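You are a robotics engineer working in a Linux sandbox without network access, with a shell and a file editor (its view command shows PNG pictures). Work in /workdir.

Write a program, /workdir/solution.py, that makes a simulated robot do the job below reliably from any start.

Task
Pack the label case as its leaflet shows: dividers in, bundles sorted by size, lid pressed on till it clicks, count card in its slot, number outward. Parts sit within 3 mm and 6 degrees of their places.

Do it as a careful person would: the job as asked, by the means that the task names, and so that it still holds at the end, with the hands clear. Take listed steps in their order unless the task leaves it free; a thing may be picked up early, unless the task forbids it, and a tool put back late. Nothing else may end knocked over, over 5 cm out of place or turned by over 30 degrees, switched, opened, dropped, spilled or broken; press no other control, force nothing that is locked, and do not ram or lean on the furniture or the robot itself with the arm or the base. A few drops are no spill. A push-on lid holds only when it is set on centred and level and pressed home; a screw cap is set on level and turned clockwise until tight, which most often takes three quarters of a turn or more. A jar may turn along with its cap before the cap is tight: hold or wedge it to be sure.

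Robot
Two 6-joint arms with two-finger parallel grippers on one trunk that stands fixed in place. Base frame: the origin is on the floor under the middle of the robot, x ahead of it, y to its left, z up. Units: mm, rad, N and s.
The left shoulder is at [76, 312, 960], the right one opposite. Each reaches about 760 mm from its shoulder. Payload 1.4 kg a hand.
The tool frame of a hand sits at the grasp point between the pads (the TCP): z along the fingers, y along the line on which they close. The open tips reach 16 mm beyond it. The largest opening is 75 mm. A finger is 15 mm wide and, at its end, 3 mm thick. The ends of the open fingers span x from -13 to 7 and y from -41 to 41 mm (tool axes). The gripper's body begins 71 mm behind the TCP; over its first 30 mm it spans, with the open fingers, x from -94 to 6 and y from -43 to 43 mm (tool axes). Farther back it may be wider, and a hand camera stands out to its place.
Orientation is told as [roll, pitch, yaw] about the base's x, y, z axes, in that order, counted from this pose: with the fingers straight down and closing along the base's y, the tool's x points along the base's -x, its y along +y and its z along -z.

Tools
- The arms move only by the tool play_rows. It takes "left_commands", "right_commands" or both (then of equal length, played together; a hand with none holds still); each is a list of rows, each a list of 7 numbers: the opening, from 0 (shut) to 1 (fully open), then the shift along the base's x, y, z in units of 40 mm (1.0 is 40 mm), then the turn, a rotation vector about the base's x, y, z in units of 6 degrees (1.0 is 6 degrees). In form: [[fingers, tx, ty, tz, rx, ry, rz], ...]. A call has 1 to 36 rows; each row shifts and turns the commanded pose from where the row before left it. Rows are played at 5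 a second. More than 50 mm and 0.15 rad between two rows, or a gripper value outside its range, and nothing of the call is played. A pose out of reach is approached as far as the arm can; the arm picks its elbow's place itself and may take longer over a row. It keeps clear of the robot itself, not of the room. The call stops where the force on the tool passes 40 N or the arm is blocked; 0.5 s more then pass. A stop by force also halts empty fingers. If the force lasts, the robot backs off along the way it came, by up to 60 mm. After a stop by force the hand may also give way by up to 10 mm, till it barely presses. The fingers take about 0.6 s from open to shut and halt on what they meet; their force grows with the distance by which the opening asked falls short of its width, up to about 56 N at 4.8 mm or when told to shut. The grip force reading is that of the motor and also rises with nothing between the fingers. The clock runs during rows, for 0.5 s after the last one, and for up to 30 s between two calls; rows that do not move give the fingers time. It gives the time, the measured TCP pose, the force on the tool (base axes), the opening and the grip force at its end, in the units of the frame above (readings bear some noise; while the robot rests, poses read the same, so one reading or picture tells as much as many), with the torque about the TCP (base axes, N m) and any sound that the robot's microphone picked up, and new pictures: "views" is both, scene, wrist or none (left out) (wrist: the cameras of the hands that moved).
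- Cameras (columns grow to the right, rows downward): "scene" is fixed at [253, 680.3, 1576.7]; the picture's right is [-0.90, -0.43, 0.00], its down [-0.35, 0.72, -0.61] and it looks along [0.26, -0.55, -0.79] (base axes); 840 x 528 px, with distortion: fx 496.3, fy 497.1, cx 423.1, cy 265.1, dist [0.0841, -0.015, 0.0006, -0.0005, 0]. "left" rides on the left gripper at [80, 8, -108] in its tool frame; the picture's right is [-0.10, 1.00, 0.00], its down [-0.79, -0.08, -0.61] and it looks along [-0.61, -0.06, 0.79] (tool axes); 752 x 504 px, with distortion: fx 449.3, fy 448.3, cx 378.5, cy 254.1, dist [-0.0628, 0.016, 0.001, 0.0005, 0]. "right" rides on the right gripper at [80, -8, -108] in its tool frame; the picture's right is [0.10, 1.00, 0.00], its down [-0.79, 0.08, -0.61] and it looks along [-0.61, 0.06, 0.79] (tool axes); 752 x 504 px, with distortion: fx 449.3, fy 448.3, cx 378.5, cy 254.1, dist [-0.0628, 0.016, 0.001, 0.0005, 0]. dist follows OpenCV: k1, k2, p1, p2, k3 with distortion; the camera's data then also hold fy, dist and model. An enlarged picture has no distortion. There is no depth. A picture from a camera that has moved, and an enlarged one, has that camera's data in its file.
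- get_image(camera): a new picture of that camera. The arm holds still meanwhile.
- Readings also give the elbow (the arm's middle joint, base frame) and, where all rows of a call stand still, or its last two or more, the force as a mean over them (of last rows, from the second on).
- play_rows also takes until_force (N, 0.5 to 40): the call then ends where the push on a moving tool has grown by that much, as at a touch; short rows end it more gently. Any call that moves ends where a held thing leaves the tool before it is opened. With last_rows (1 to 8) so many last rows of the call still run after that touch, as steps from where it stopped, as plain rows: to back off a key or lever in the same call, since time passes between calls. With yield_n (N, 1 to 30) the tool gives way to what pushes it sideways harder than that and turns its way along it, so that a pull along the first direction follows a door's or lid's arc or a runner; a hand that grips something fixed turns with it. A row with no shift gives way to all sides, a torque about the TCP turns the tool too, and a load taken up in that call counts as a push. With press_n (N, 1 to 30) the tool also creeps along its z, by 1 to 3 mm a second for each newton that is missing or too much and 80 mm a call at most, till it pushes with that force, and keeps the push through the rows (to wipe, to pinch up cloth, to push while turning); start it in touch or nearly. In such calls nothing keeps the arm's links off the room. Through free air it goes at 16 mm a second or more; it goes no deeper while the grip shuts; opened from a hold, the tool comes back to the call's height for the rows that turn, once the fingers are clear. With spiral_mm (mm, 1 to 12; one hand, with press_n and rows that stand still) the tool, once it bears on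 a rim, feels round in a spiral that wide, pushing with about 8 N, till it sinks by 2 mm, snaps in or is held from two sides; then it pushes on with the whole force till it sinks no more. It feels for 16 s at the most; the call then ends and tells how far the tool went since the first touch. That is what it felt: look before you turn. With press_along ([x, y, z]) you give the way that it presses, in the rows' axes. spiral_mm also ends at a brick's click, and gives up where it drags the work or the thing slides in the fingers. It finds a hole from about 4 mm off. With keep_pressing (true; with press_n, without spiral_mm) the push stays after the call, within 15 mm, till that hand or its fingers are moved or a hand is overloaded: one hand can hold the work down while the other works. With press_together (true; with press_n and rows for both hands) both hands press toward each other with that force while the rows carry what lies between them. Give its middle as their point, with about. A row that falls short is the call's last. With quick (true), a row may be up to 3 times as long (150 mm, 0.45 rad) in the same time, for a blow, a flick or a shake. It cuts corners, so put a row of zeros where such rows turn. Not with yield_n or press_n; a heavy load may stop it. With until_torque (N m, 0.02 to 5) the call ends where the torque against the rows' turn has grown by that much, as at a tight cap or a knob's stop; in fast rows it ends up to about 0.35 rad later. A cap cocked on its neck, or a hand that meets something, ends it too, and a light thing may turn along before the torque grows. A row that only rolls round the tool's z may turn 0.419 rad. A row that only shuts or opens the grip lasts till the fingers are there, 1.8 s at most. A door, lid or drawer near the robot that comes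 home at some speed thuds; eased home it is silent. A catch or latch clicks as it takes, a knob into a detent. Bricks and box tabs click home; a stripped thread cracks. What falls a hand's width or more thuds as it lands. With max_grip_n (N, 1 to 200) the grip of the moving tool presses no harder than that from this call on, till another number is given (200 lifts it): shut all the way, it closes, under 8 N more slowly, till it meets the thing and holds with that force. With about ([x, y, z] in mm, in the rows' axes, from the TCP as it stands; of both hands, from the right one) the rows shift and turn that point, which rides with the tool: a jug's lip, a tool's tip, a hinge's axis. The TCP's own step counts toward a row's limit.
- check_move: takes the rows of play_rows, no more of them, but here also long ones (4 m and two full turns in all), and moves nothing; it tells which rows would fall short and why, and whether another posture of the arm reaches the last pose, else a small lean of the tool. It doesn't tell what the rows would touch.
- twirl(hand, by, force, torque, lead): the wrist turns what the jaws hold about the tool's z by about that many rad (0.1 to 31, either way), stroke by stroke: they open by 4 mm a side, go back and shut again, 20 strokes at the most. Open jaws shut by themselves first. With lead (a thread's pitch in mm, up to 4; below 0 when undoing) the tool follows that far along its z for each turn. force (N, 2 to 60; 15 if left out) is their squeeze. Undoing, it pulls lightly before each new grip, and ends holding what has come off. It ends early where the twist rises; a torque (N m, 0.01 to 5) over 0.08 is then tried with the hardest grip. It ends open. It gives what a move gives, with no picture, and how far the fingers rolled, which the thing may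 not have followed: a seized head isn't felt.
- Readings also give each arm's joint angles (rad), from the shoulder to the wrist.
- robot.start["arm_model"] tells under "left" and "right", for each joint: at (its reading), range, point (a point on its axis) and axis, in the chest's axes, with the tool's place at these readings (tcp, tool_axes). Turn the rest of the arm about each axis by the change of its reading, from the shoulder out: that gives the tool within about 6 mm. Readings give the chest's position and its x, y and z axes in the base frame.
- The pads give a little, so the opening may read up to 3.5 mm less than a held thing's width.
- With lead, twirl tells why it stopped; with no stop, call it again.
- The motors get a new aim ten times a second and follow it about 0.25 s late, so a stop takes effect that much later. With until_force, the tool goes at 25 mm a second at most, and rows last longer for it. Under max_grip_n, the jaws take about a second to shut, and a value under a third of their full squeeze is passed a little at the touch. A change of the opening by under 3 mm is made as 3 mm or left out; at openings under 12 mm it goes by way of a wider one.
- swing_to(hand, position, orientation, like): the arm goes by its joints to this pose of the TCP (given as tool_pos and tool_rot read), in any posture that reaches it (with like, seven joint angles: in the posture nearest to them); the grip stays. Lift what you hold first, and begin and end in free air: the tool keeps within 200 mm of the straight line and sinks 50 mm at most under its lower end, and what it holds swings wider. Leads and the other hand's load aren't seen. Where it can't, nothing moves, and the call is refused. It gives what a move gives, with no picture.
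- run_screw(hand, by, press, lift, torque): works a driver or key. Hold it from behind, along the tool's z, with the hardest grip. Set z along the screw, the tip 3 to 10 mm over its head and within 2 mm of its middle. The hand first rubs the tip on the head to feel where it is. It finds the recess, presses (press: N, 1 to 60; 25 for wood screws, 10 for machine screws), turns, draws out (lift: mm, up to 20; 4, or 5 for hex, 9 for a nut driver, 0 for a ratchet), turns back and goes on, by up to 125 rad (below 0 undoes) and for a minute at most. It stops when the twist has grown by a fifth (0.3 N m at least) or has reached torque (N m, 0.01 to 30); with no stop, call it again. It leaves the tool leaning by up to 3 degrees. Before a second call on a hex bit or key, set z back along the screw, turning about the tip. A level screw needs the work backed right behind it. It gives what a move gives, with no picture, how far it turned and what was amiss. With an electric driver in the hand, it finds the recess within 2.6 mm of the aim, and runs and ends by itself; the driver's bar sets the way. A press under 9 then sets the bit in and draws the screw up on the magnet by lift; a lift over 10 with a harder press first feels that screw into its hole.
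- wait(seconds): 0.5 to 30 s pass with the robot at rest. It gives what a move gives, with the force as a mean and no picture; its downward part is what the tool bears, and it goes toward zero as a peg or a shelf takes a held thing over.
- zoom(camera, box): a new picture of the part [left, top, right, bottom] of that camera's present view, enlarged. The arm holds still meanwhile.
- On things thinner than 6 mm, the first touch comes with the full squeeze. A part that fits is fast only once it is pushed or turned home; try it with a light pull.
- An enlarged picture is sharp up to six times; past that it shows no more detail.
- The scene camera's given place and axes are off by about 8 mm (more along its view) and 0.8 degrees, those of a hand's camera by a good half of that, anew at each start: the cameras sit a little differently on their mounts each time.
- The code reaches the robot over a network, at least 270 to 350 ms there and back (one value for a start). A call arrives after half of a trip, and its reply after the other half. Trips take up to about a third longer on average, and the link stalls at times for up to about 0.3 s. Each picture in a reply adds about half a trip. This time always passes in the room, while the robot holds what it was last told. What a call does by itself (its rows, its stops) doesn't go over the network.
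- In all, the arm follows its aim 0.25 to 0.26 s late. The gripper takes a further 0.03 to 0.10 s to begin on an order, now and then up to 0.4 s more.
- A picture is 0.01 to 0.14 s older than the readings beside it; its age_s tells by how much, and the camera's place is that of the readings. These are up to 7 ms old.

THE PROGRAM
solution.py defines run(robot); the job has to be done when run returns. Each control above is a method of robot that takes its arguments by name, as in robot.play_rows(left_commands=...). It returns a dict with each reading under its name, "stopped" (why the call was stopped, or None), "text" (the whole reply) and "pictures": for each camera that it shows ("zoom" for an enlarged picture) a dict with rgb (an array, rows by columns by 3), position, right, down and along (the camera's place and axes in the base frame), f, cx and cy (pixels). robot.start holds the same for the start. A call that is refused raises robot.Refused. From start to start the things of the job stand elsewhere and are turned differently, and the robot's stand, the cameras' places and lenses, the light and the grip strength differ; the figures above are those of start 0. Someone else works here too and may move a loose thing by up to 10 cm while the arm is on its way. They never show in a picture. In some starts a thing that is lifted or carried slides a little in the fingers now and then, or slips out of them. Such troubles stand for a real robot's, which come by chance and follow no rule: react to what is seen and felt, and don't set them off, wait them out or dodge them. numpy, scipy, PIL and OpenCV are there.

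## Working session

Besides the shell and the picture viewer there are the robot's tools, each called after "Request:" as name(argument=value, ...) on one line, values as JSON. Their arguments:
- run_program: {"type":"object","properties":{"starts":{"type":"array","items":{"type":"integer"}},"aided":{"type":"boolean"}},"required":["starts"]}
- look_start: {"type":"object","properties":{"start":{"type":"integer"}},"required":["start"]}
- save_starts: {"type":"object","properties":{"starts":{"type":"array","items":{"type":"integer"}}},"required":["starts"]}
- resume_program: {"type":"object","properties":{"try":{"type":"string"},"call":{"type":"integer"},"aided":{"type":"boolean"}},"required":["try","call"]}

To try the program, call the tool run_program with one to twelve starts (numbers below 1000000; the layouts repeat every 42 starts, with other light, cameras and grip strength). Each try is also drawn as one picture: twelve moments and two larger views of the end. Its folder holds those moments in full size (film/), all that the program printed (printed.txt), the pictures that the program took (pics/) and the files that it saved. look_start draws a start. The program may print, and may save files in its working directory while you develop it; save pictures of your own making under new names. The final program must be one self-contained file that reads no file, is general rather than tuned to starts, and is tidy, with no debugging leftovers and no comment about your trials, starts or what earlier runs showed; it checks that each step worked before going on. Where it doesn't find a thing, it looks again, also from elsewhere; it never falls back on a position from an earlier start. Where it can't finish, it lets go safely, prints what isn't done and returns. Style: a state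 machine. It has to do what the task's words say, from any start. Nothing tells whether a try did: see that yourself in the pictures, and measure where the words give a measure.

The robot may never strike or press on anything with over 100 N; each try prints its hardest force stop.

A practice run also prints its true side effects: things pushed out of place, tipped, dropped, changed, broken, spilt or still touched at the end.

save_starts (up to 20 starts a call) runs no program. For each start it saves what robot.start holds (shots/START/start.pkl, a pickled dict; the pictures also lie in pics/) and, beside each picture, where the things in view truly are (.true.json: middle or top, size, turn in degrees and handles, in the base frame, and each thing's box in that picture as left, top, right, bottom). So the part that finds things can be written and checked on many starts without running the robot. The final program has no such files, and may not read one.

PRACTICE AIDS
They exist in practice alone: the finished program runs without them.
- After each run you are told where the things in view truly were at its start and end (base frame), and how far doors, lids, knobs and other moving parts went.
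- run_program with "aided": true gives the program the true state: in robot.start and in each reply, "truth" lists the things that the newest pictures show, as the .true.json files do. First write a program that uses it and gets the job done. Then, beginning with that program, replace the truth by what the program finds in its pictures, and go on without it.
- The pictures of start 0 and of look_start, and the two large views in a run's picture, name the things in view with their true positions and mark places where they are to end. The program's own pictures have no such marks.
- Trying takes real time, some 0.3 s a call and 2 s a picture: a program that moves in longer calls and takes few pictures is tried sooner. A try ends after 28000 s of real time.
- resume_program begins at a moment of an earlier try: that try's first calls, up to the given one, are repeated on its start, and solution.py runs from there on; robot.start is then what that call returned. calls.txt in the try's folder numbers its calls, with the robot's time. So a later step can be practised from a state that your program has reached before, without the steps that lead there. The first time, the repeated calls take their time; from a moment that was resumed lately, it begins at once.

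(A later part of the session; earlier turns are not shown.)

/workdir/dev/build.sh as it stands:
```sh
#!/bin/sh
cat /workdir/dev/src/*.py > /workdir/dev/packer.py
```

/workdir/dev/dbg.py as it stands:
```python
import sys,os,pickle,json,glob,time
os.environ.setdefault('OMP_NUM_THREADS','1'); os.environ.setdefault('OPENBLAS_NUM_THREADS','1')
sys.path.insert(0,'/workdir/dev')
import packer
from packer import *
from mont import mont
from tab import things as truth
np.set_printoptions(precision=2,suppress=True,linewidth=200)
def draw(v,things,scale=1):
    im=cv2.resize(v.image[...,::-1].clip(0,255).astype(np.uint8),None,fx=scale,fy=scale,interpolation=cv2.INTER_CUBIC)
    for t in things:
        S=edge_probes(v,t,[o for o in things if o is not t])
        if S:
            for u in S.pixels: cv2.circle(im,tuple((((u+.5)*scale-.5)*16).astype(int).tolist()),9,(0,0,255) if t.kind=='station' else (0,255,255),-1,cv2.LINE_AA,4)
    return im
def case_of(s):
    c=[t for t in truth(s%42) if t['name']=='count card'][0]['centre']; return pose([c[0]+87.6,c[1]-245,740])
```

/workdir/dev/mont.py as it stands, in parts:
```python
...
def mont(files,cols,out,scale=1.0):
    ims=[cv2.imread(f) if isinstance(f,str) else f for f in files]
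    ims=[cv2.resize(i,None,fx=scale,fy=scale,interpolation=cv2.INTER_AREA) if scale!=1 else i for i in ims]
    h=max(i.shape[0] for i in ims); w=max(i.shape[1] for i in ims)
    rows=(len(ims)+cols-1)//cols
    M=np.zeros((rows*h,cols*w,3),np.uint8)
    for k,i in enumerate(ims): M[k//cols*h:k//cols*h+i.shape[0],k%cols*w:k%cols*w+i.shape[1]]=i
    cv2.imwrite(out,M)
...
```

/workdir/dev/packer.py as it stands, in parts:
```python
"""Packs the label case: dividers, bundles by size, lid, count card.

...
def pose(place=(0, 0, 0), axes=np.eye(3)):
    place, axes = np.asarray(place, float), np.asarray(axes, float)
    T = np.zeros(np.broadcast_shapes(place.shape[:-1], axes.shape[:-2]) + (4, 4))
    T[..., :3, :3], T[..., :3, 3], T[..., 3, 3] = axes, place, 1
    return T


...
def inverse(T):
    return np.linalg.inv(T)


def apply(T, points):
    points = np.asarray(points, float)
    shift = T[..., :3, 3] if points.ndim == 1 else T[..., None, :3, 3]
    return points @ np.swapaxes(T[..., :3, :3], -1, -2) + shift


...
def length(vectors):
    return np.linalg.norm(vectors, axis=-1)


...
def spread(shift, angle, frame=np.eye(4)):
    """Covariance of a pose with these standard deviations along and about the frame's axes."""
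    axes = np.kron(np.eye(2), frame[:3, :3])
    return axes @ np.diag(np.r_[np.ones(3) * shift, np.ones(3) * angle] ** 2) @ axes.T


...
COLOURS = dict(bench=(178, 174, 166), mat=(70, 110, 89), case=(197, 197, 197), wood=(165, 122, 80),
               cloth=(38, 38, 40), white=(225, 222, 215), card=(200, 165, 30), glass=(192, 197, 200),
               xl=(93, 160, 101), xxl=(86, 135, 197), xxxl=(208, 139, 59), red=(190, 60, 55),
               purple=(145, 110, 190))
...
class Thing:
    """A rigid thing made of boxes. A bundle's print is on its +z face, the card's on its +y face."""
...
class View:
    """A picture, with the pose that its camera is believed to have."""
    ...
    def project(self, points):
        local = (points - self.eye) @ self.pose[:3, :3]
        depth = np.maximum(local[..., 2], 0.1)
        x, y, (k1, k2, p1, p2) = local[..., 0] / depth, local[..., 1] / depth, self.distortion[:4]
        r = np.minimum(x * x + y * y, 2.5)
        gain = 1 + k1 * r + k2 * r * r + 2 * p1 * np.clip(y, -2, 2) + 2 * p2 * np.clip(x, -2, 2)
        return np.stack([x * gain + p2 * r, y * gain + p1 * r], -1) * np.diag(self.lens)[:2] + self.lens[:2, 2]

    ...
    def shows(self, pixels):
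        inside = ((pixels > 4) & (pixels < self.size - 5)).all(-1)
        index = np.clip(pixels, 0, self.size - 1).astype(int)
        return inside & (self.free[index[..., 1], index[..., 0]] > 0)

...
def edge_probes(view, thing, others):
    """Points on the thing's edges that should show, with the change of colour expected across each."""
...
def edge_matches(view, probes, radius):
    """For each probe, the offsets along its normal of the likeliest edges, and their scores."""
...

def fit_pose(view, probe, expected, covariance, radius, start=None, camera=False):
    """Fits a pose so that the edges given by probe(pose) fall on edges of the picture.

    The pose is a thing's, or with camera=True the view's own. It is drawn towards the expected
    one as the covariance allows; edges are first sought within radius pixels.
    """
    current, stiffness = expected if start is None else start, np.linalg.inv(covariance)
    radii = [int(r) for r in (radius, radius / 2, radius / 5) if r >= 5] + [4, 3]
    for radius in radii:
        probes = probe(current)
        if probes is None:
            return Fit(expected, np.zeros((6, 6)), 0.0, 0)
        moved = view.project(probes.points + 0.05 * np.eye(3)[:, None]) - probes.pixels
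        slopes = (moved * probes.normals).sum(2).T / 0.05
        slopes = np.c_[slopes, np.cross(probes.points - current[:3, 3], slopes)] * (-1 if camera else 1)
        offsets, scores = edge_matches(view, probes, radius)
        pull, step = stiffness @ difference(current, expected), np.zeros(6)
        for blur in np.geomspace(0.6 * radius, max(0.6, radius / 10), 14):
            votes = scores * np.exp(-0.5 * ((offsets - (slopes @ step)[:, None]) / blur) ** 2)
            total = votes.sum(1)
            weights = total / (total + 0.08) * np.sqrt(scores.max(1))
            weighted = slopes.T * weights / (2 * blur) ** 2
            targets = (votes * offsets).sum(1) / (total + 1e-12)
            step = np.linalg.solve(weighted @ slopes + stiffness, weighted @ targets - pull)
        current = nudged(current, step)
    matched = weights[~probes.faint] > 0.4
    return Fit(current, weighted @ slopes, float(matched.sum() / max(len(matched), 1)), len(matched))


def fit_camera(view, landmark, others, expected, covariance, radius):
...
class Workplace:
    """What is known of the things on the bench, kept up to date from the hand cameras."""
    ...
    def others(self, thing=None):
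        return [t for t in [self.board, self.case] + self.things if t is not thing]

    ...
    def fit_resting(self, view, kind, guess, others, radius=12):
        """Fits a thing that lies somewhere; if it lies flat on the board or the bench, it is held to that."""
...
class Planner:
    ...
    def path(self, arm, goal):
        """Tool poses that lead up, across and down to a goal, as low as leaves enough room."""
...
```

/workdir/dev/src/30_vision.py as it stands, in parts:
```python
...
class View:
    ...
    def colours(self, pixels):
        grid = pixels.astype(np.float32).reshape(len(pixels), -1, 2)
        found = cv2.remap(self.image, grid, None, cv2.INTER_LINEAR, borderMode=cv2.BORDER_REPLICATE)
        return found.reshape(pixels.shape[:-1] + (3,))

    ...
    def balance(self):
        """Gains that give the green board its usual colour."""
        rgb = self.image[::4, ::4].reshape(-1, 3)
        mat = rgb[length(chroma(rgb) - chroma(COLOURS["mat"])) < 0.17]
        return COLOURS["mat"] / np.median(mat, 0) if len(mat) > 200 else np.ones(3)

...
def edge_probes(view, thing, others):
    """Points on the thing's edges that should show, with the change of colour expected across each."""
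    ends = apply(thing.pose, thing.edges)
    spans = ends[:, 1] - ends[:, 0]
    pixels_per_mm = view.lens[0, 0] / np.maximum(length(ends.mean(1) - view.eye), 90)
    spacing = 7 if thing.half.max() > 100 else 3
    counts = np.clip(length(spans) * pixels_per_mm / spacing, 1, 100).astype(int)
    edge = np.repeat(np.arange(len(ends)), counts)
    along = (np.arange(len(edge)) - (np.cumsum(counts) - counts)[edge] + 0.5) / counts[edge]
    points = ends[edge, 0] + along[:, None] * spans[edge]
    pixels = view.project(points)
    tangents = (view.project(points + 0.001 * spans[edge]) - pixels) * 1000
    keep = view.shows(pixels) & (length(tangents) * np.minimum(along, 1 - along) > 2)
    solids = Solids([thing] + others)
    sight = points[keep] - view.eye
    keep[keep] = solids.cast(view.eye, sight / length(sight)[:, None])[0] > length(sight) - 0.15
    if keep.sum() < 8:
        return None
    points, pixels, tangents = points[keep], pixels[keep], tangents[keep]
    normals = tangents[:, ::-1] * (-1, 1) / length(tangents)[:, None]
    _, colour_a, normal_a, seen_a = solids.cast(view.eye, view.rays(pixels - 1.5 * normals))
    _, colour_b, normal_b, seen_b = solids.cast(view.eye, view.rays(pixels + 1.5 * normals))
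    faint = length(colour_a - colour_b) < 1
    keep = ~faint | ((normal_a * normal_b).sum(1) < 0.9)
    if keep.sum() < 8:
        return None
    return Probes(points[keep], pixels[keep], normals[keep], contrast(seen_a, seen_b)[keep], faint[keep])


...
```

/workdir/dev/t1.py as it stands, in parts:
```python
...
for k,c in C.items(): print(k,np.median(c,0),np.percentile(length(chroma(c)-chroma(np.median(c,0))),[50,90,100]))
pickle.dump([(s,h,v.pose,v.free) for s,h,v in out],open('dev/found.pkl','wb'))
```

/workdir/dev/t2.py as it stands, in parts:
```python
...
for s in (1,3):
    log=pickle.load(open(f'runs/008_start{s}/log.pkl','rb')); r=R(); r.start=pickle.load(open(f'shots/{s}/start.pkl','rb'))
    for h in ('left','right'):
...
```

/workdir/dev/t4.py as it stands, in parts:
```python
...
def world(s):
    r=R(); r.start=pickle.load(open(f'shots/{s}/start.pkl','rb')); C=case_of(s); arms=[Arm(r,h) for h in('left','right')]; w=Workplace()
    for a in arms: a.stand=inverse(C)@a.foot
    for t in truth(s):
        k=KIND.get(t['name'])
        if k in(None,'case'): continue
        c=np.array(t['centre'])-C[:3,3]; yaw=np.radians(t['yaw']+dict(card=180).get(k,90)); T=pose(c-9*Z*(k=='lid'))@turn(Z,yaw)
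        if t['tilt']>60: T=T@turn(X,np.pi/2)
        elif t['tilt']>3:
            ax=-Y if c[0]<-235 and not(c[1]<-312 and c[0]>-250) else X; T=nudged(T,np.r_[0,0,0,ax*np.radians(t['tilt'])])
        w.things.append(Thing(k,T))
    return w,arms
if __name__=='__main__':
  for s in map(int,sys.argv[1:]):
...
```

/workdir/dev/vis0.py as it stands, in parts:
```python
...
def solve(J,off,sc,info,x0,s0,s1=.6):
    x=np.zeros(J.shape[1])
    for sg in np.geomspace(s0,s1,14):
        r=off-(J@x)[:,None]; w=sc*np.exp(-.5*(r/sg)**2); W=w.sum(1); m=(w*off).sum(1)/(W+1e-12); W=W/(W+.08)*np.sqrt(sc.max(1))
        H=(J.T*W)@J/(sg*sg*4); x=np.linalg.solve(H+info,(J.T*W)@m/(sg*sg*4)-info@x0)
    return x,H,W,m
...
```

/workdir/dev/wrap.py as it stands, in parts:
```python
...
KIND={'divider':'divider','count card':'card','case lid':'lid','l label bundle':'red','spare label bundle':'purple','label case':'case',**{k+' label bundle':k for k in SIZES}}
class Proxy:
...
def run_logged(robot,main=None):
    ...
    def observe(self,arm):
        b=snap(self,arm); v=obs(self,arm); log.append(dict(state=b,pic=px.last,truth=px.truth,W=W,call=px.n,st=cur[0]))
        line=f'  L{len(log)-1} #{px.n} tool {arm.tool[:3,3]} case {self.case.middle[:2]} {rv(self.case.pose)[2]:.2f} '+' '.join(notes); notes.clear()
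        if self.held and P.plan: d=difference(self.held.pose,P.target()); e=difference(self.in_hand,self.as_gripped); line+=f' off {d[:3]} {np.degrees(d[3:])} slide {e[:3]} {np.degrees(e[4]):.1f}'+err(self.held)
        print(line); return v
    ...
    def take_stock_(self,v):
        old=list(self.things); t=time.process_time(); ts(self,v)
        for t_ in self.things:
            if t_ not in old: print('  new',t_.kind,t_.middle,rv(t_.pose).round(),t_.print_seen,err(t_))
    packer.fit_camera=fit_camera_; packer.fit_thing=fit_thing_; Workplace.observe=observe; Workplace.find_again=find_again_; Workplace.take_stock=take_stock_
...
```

```bash
cd /workdir; head -90 runs/012_start1/out.txt | cut -c1-220
```

```text
== locate #0 real 0 cpu 0
== survey #0 real 0 cpu 1
   #1 t4.3 l n16 g75 d [ -3.5 361.  -29.2] w 75.0 0.0 F [0.8, -0.1, -0.1]   
   #2 t7.2 r n10 g75 d [166.29   6.26 -83.11] w 75.0 0.0 F [-2.2, -1.3, -1.2]   
  L0 #3 tool [ -98.74 -121.16  161.72] case [ 0.63 -0.59] -0.06 s0.89/505 s0.82/348 b0.95/151 c0.73/198
  new xxl [ -51.23 -284.3    11.88] [ 0.  0. 57.] True  ERR [ 0.4 -0.3 -0.1]
  new divider [  13.36 -326.34    9.59] [13. -3.  4.] False  ERR [  -9.  -571.3   -3.4]
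   #4 t12.3 r n8 g75 d [  -6.15 -151.52    9.89] w 75.0 0.0 F [0.5, -0.6, -1.0]   
  L1 #5 tool [-104.38 -270.88  172.75] case [0.87 1.49] 0.16 b0.85/155 c0.64/80
  again divider False 0.53/66 at [  13.36 -326.34    9.59] [13. -3.  4.] moved [0. 0. 0.] [0. 0. 0.]  ERR [  -9.  -571.3   -3.4]
  new xxxl [-128.66 -193.89   11.81] [ -0.   0. 166.] True  ERR [ 0.9  0.1 -0.2]
   #6 t17.9 r n8 g75 d [-125.07   31.6     1.03] w 75.0 0.0 F [2.0, 0.3, -0.1]   
  L2 #7 tool [-229.12 -239.21  177.08] case [0.26 2.24] 0.21 b0.77/238 c0.59/92
  new xl [-174.16 -318.52   12.13] [ -0.  -0. -44.] True  ERR [0.4 0.5 0.1]
  new xxl [-219.59 -173.7    12.09] [ -0.  -0. 171.] True  ERR [0.  1.3 0.1]
  new xxxl [-211.52 -118.49   12.14] [ -0.   0. 141.] True  ERR [0.1 1.5 0.1]
  new red [-219.98  -32.98   12.1 ] [-0.  0. -4.] False  ERR [-0.4  2.   0.1]
  new purple [-192.13 -378.16    2.05] [-0. -0.  6.] False  ERR [ 0.5 -0.2  0. ]
   #8 t24.1 r n10 g75 d [-10.89 191.1   -0.88] w 75.0 0.1 F [-1.7, -1.7, -1.0]   
  L3 #9 tool [-237.77  -51.54  175.38] case [-1.07 -0.16] -0.08 b0.89/310 c0.82/173
  new xl [-219.62  105.64   11.86] [ 0. -0.  5.] True  ERR [-0.   0.6 -0.1]
  new xxxl [-255.94   54.42   12.12] [ 0.  0. -5.] True  ERR [-0.3  0.4  0.1]
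  new xxxl [-176.23  218.82   12.05] [ -0.  -0. 159.] False  ERR [0.4 0.8 0. ]
   #10 t32.4 r n21 g75 d [   8.04 -530.33   45.62] w 75.0 0.1 F [0.7, -1.4, 1.0]   
   #11 t36.0 l n14 g75 d [ 158.26 -275.32  -49.89] w 75.0 0.1 F [-1.8, 0.5, -0.3]   
  L4 #12 tool [-80.16 193.09 171.72] case [ 0.25 -0.92] -0.03 s0.78/546 b0.81/341 c0.81/203
  new card [-87.69 244.73  20.  ] [ 0. -0. 90.] True  ERR [-0.1 -0.3  0. ]
  new divider [-33.49 245.03  11.86] [ 7. -1. 90.] False  ERR [-0.9  0.  -1.1]
  new divider [ 22.62 245.05  13.01] [ 0. -0. 90.] False  ERR [0.2 0.  0. ]
   #13 t40.8 l n8 g75 d [-138.91   27.21    4.12] w 75.0 0.0 F [2.0, -0.4, -0.3]   
  L5 #14 tool [-218.71  223.39  173.39] case [ 0.5  -1.04] 0.01 b0.78/337 c0.77/149
  new xxl [-185.78  283.01   12.07] [ 0. -0. 35.] True  ERR [-0.2  0.   0.1]
   #15 t45.7 l n10 g75 d [  -5.1  -182.51    0.38] w 75.0 0.1 F [-1.7, 1.5, -0.5]   
  L6 #16 tool [-225.22   39.53  173.55] case [-0.94 -0.33] 0.06 b0.98/266 c0.81/176
== choose #16 real 77 cpu 16
PLAN step 0 divider at [ 23. 245.  13.] left w 3.0 gap 7.0 final True cost 0.83 grip [  0.  -9. 180.] skew 0 target [-0. 77. 16.] [  0.   0. 180.]
== approach #16 real 77 cpu 16
   #17 t53.0 l n21 g17 d [ 247.93  207.39 -111.16] w 16.7 0.1 F [0.4, -0.9, 0.0]   
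  L7 #18 tool [ 25.59 248.76  64.27] case [-1.06 -0.66] -0.21 b0.87/294 c0.70/67
  again divider True 0.78/162 at [ 22.32 246.32  12.91] [ 0. -0. 90.] moved [-0.3   1.27 -0.1 ] [ 0.   0.4 -0.4]  ERR [-0.1  1.3 -0.1]
== grasp #18 real 88 cpu 16
   #19 t54.8 l n2 g17 d [-3.1  -1.15 -9.17] w 16.7 0.0 F [2.2, -0.5, -0.1]   
   #20 t56.5 l n4 g17 d [  0.87   0.58 -22.25] w 16.7 0.1 F [0.7, 0.4, 1.6] {'until_force': 15}  
   #21 t58.9 l n2 g0 d [0. 0. 0.] w 2.3 22.1 F [1.3, -0.6, 1.5] {'max_grip_n': 20}  
   #22 t60.3 l n3 g0 d [ 0.06  0.03 18.  ] w 2.3 22.3 F [0.4, 0.9, -0.9]   
== carry #22 real 100 cpu 16
   #23 t65.0 l n19 g0 d [ -22.38 -169.67   19.72] w 2.3 21.7 F [1.9, -0.8, 0.0]   
  L8 #24 tool [ 0.07 76.81 67.66] case [0.99 0.05] 0.15 b1.00/85 c0.95/211 h0.46/74 off [ 1.04  0.13 31.54] [ 0.   -2.52 -0.55] slide [-2.17  0.12  0.39] -3.1 ERR [ 1.4 -0.  -0.4]
== insert #24 real 111 cpu 17
   #25 t67.2 l n4 g0 d [ -0.31  -0.13 -15.58] w 2.3 22.3 F [-7.8, 1.8, -0.2]   
  L9 #26 tool [ 1.46 75.83 53.29] case [1.25 0.51] 0.09 b1.00/62 c0.92/224 h0.31/75 off [ 1.31 -1.26 17.12] [ 0.12 -0.29 -0.07] slide [-2.17  0.12  0.39] -3.1 ERR [ 2.   0.1 -0.8]
   #27 t69.0 l n1 g0 d [-1.26  1.33 -1.25] w 2.3 21.8 F [-6.9, 2.4, 0.2]   
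  L10 #28 tool [ 0.22 76.43 52.06] case [1.25 0.46] 0.10 b1.00/62 c0.90/230 h0.29/76 off [-0.1  -0.54 15.88] [ 0.28  0.18 -0.05] slide [-2.17  0.12  0.39] -3.1 ERR [ 1.6  0.7 -1. ]
   #29 t71.1 l n3 g0 d [ -0.1    0.64 -14.93] w 2.3 21.9 F [0.8, -0.9, 0.3]   
  L11 #30 tool [ 0.42 77.91 37.47] case [1.41 0.79] 0.06 b1.00/44 c0.87/256 h0.40/52 off [-1.32  0.46  0.68] [-0.18  3.46  0.1 ] slide [-0.82  0.16  0.86] 0.3 ERR [ 0.6  1.  -1.2]
== release #30 real 127 cpu 17
   #31 t73.2 l n2 g13 d [0. 0. 0.] w 13.3 0.1 F [-1.5, 0.9, 0.0]   
   #32 t74.6 l n3 g13 d [ 0.08  0.06 14.91] w 13.3 0.1 F [0.5, -0.1, -0.9]   
   #33 t75.9 l n2 g13 d [ 0.25  0.05 34.95] w 13.3 0.0 F [0.0, 0.6, -1.3]   
== verify #33 real 134 cpu 17
  L12 #34 tool [-2.08 78.37 84.01] case [0.72 0.13] 0.19 b0.98/118 c0.92/207
  again divider True 0.79/57 at [ 0.33 78.66 13.52] [6. 2. 0.] moved [-0.13  1.73 -2.58] [ 6.2  2.4 -0.2]  ERR [ 0.9  1.7 -3.5]
== choose #34 real 136 cpu 17
PLAN step 0 divider at [ 0. 79. 14.] left w 3.0 gap 7.0 final True cost 0.71 grip [  0. -12.   0.] skew 0 target [ 0. 77. 16.] [0. 0. 0.]
== approach #34 real 136 cpu 17
   #35 t78.5 l n5 g17 d [  1.03  -5.34 -20.35] w 17.3 0.0 F [1.8, -0.2, 0.2]   
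  L13 #36 tool [-0.36 73.65 64.66] case [ 1.06 -0.06] 0.22 b1.00/84 c0.91/199
  again divider True 0.85/55 at [ 1.79 77.07  7.92] [-3.  7.  1.] moved [ 1.15 -1.4  -5.59] [-9.3  4.2  1.5]  ERR [ 2.4  0.1 -9.1]
== choose #36 real 141 cpu 18
PLAN step 0 divider at [ 2. 77.  8.] left w 3.0 gap 7.0 final True cost 0.68 grip [  0. -12.   0.] skew 0 target [ 0. 77. 16.] [ 0.  0. -0.]
== approach #36 real 141 cpu 18
   #37 t81.2 l n5 g17 d [ 2.66  6.47 -6.19] w 17.3 0.1 F [0.9, -0.2, 0.1]   
  L14 #38 tool [ 2.86 80.33 59.61] case [1.04 0.26] 0.15 b1.00/78 c0.94/198
  again divider True 0.83/52 at [ 2.67 76.34  3.06] [-0. 10. -1.] moved [ 0.81 -1.05 -4.86] [ 2.9  3.  -1.9]  ERR [  3.3  -0.7 -13.9]
== grasp #38 real 146 cpu 18
   #39 t83.4 l n3 g17 d [  0.33  -3.64 -15.03] w 17.3 0.0 F [-2.0, 0.3, 1.3]   
   #40 t85.0 l n4 g17 d [  0.76  -0.22 -21.25] w 17.3 0.0 F [0.6, 0.7, 0.0] {'until_force': 15}  
   #41 t86.1 l n1 g17 d [-0.14  1.18 -2.25] w 17.3 0.1 F [-0.5, 1.1, -0.5] {'until_force': 15}  
   #42 t87.1 l n1 g17 d [ 0.26 -0.92  3.35] w 17.3 0.0 F [3.3, -1.1, -0.9] {'until_force': 15}  
   #43 t89.5 l n2 g0 d [0. 0. 0.] w 2.5 22.7 F [-2.7, 0.6, 0.8] {'max_grip_n': 20}  
   #44 t90.9 l n3 g0 d [ 0.08  0.04 17.89] w 2.5 22.4 F [-2.3, 1.4, 0.3]   
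== carry #44 real 161 cpu 18
   #45 t93.6 l n9 g0 d [-4.68  0.7  27.6 ] w 2.5 22.1 F [2.8, -0.6, -1.1]   
  L15 #46 tool [-2.22 77.46 68.45] case [ 1.06 -0.05] 0.03 b1.00/75 c0.96/208 h0.52/114 off [-3.16  0.66 29.87] [-0.2   0.9  -0.25] slide [ 0.2  -0.03  0.19] 0.2 ERR [  5.5  -0.6 -14. ]
== insert #46 real 169 cpu 18
   #47 t95.8 l n3 g0 d [  2.59  -0.73 -14.  ] w 2.5 22.2 F [2.7, -1.0, -0.1]   
  L16 #48 tool [ 0.95 77.87 56.7 ] case [ 1.24 -0.01] 0.02 b1.00/70 c0.99/188 h0.50/113 off [ 0.1   1.22 18.37] [ 0.12 -0.17  0.49] slide [ 0.22  0.03 -0.07] -0.0 ERR [  5.9   0.  -13.5]
   #49 t97.5 l n1 g0 d [-0.14 -1.14 -2.49] w 2.5 22.3 F [0.6, -0.6, 0.5]   
  L17 #50 tool [ 2.81 75.48 55.06] case [1.27 0.24] -0.03 b1.00/64 c1.00/179 h0.51/113 off [ 1.71 -1.41 16.94] [ 0.13 -0.26  0.13] slide [ 0.35  0.04 -0.31] -0.0 ERR [  5.6   0.6 -13. ]
   #51 t99.2 l n1 g0 d [-1.7   1.5  -1.09] w 2.5 22.5 F [2.5, -0.8, -0.2]   
```

```bash
cd /workdir; cat > dev/rp.py <<'EOF'
"""Replays logged looks."""
from wrap import *
def load(run):
    d=glob.glob(f'/workdir/runs/{run}')[0]; L=pickle.load(open(d+'/log.pkl','rb'))
    for e in L: e['dir']=d
    return L
def picture(e):
    c,k,meta=e['pic']; f=sorted(glob.glob(e['dir']+f'/pics/*_{c}.png'),key=lambda f:int(os.path.basename(f).split('_')[0]))[k-(c=='zoom')]
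    return dict(meta,rgb=cv2.imread(f)[...,::-1])
class Fake:
    def __init__(s,e): s.e=e
    def get_image(s,camera): return dict(pictures={camera:picture(s.e)})
def refresh(w):
    for t in w.others():
        keep={k:v for k,v in t.__dict__.items() if k in('print_seen','packed','covariance')}; t.__init__(t.kind,t.pose); t.__dict__.update(keep)
    for k,v in Workplace().__dict__.items(): w.__dict__.setdefault(k,v)
def replay(e):
    w,a=pickle.loads(e['state']); a.robot=Fake(e); refresh(w); v=w.observe(a); return w,a,v
def crop(v,things,centre,half,scale,lines=True):
    im=draw(v,things if lines else [],scale); u=(np.array(centre)*scale).astype(int); h=np.array(half)*scale
    u=np.clip(u,h,np.array(im.shape[1::-1])-h).astype(int); h=h.astype(int); return im[u[1]-h[1]:u[1]+h[1],u[0]-h[0]:u[0]+h[0]]
def true_of(e,kind,near):
    c=[np.array(u['centre'])-e['W']-(9.5*Z if kind=='lid' else 0) for u in e['truth'] if KIND.get(u['name'])==kind]
    return min(c,key=lambda p:length(p-near)) if c else None
if __name__=='__main__':
    run,mode,*idx=sys.argv[1:]; L=load(run); ims=[]
    if os.path.exists('/workdir/pics/m1.png'): os.remove('/workdir/pics/m1.png')
    for i in map(int,idx):
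        w,a,v=replay(L[i])
        if mode=='f': ims.append(draw(v,w.others(),.85))
        if mode=='r': ims.append(draw(v,[],.85))
        if mode=='c':
            u=v.project(apply(a.tool,[0,0,22])); ims+=[crop(v,w.others(),u,(80,105),2,l) for l in(False,True)]
    mont(ims,2 if mode in 'fr' else 4,'/workdir/pics/m1.png')
EOF
python dev/rp.py 012_start1 c 8 10 11 12
```

```text
(no output)
```

View /workdir/pics/m1.png

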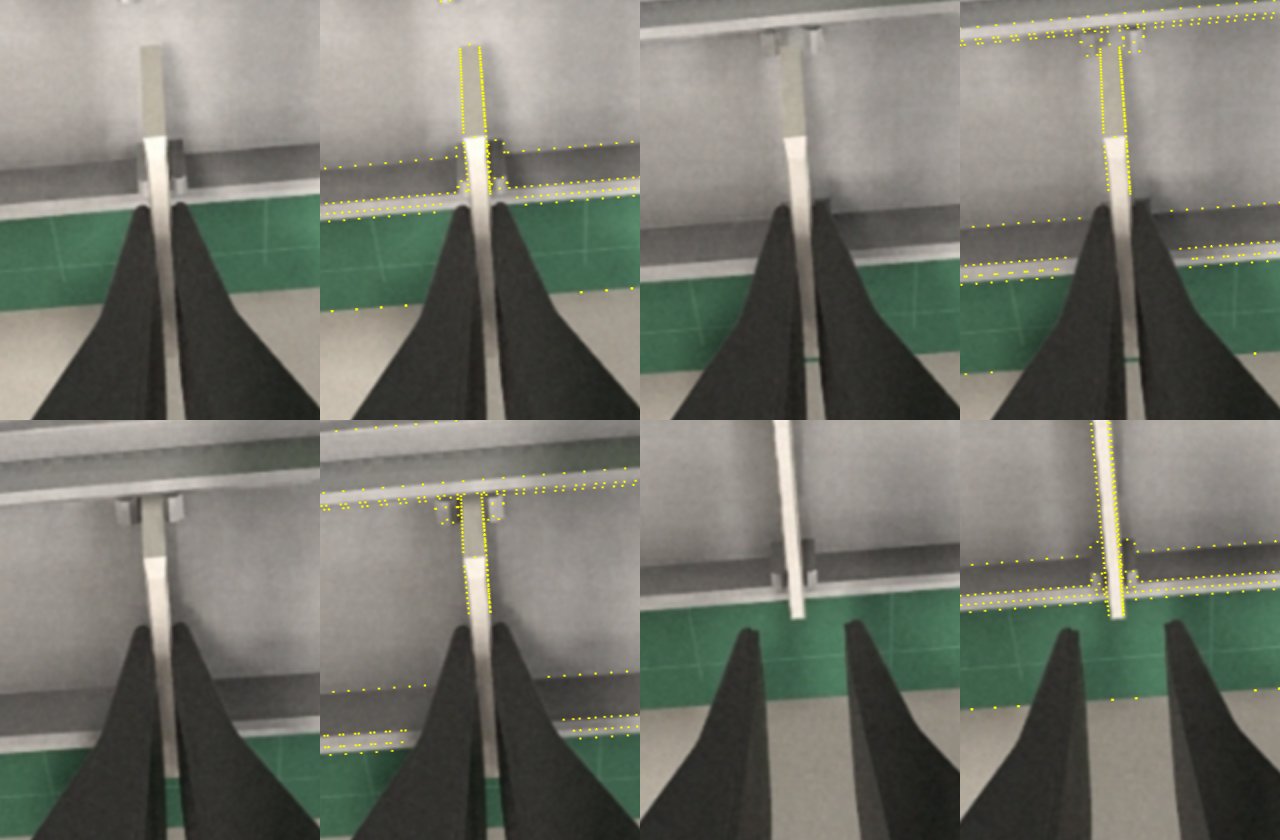

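```bash
cd /workdir; python - <<'EOF'
p='/workdir/dev/src/30_vision.py'; s=open(p).read()
s=s.replace('''    spacing = 7 if thing.half.max() > 100 else 3
    counts = np.clip(length(spans) * pixels_per_mm / spacing, 1, 100).astype(int)
''','''    counts = np.clip(length(spans) * pixels_per_mm / 8, 1 if len(ends) > 100 else 12, 100).astype(int)
''')
open(p,'w').write(s)
EOF
sh dev/build.sh; cat > dev/t5.py <<'EOF'
from rp import *
L=load('012_start1')
print([u for u in L[12]['truth'] if u['name'] in('divider','label case')])
ims=[]
for i in (3,6):
    w,a,v=replay(L[i]); lid=Thing('lid',pose([-127.6,0,15])); ims.append(draw(v,[lid,w.board],.85))
    M=v.materials; im=np.zeros(v.image.shape,np.uint8)
    for k in M: im[M[k]]=COLOURS[k][::-1] if k!='case' else (120,120,120)
    ims.append(cv2.resize(im,None,fx=.85,fy=.85)); g=v.balance()
    print(v.colours(v.project(np.array([[-127.6,10,49],[-134.6,10,40],[-115,60,30]])))*g)
    f=w.fit_resting(v,'lid',lid.pose,w.others()); print(f.pose[:3,3],rv(f.pose),f.share,f.count)
mont(ims,2,'pics/m1.png')
EOF
rm -f pics/m1.png; python dev/t5.py
```

```text
[{'name': 'divider', 'centre': [527.0, 127.0, 757.0], 'size': [3.0, 46.0, 26.0], 'yaw': 90.0, 'tilt': 0, 'foot_top_z': [744.0, 770.0]}, {'name': 'divider', 'centre': [495.0, 295.0, 753.0], 'size': [3.0, 46.0, 26.0], 'yaw': 0.0, 'tilt': 0, 'foot_top_z': [740.0, 766.0]}, {'name': 'label case', 'centre': [513.0, 50.0, 748.0], 'size': [297.0, 91.0, 17.0], 'yaw': -90.0, 'tilt': 0, 'foot_top_z': [740.0, 757.0]}]
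[[193.49 196.98 196.12]
 [ 77.71  84.35  77.7 ]
 [ 39.88  40.32  37.61]]
[-130.52    0.74   14.54] [ 0.14 -0.03  0.15] 0.46116504854368934 206
[[179.96 183.39 182.73]
 [ 80.93  82.9   79.69]
 [117.97 131.96 125.16]]
[-130.18    0.27   14.35] [0.71 0.15 0.4 ] 0.5458515283842795 229
```

View /workdir/pics/m1.png

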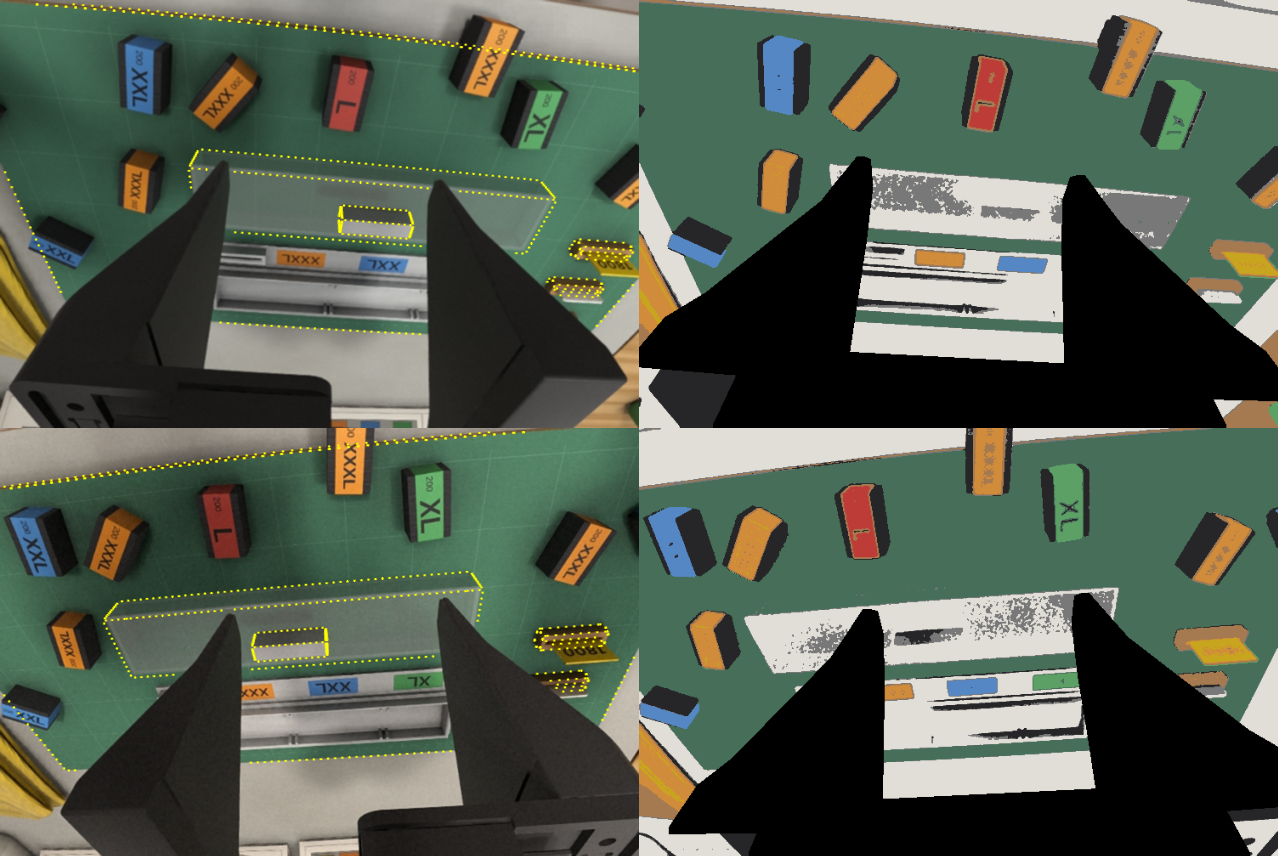

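```bash
cd /workdir; cat > dev/t6.py <<'EOF'
from rp import *
import collections
# residuals per edge, in mm, with things put at their true places
def residuals(kind,items,radius=5):
    R=collections.defaultdict(list)
    for v,t,others in items:
        p=edge_probes(v,t,others)
        if p is None: continue
        off,sc=edge_matches(v,p,radius); loc=apply(inverse(t.pose),p.points)
        slopes=((v.project(p.points+0.05*t.pose[:3,:3].T[:,None])-p.pixels)*p.normals).sum(2).T/.05
        E=t.edges; lo,hi=E.min(1)-.01,E.max(1)+.01
        for k in range(len(E)):
            m=((loc>lo[k])&(loc<hi[k])).all(1)
            if m.sum()>=5:
                g=m&(sc[:,0]>.25); R[k].append((g.sum()/m.sum(),np.median(off[g,0]) if g.sum()>2 else np.nan,*slopes[m].mean(0)))
    for k,r in sorted(R.items()):
        r=np.array(r); g=np.isfinite(r[:,1])&(r[:,0]>.4)
        if g.sum()<2: print(kind,E[k].mean(0),'n',len(r),'found %.2f'%r[:,0].mean()); continue
        A,b=r[g,2:],r[g,1]; w=np.ones(len(b))
        for _ in range(5): x=np.linalg.solve((A.T*w)@A+np.eye(3)*.1,(A.T*w)@b); w=1/(1+((A@x-b)/.7)**2)
        print(kind,E[k].mean(0),'n',len(r),'found %.2f'%r[:,0].mean(),'shift',x.round(1),'rms %.1f'%np.median(abs(A@x-b)))
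if __name__=='__main__':
    items=[]; ims=[]
    for run in('012_start1','012_start3'):
        L=load(run)
        for i in range(9):
            w,a,v=replay(L[i]); f=fit_camera(v,Thing('station',pose()),w.things+[Thing('lid',pose([-127.6,0,15]))],v.pose,spread(2,.01),6); v.pose=f.pose
            items.append((v,Thing('lid',pose([-127.6,0,15])),w.others()))
    for s,h,p,free in pickle.load(open('dev/found.pkl','rb')):
        if h!='scene' and s not in(9,12,32):
            v=View(pickle.load(open(f'shots/{s}/start.pkl','rb'))['pictures'][h]); v.pose=p; v.free=free; items.append((v,Thing('lid',pose([-127.6,0,15])),[Thing('station',pose())]))
            u=v.project(np.array([-127.6,0,40]))
            if v.shows(u) and u[1]>50: ims.append(crop(v,[],u,(150,55),1.1,False))
    print(len(items)); residuals('lid',items); mont(ims[:24],4,'pics/m1.png')
EOF
rm -f pics/m1.png; python dev/t6.py
```

```text
85
lid [ -30.2 -147.     0. ] n 56 found 0.70 shift [ 1.1 -0.8 -0. ] rms 0.6
lid [-30.2   0.  -15. ] n 77 found 0.61 shift [ 1.6  0.  -2.1] rms 0.3
lid [-30.2   0.   15. ] n 75 found 0.96 shift [-0.2  0.  -5.4] rms 0.1
lid [-30.2 147.    0. ] n 54 found 0.58 shift [ 0.3 -0.1 -0. ] rms 0.6
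lid [   0. -147.  -15.] n 20 found 0.77 shift [ 0.  -0.9  2.5] rms 0.6
lid [   0. -147.   15.] n 59 found 0.95 shift [-0.  -0.5 -5.4] rms 0.1
lid [  30.2 -147.     0. ] n 27 found 0.90 shift [-3.7 -0.5 -0. ] rms 0.2
lid [  0. 147. -15.] n 34 found 0.83 shift [-0.  -0.9  0.4] rms 1.6
lid [ 30.2   0.  -15. ] n 4 found 0.53 shift [-1.2 -0.  -0.6] rms 0.0
lid [  0. 147.  15.] n 73 found 0.94 shift [ 0.   0.4 -5.3] rms 0.2
lid [30.2  0.  15. ] n 82 found 0.98 shift [-0.1  0.  -4.4] rms 0.1
lid [ 30.2 147.    0. ] n 38 found 0.89 shift [-1. -0.  0.] rms 0.5
lid [ -7.  -28.   24.5] n 60 found 0.31 shift [ 2.4 -0.7 -0. ] rms 0.3
lid [-7.  0. 15.] n 56 found 0.28 shift [-0.2 -0.  -1. ] rms 0.2
lid [-7.  0. 34.] n 53 found 0.99 shift [-0.  -0.  -1.2] rms 0.2
lid [-7.  28.  24.5] n 54 found 0.22 shift [ 0.6 -1.  -0. ] rms 0.3
lid [  0. -28.  15.] n 33 found 0.34 shift [ 0.   3.  -0.3] rms 0.6
lid [  0. -28.  34.] n 56 found 0.99 shift [ 0.   0.3 -2. ] rms 0.2
lid [  7.  -28.   24.5] n 33 found 0.67 shift [-2.9  1.5 -0. ] rms 0.4
lid [ 0. 28. 15.] n 26 found 0.21 shift [ 0.   0.3 -1.5] rms 0.5
lid [ 0. 28. 34.] n 51 found 0.84 shift [-0.  -0.2 -2. ] rms 0.2
lid [ 7.  0. 34.] n 53 found 0.82 shift [-0.6  0.  -0.9] rms 0.2
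lid [ 7.  28.  24.5] n 26 found 0.52 shift [ 0.1 -1.   0. ] rms 0.3
```

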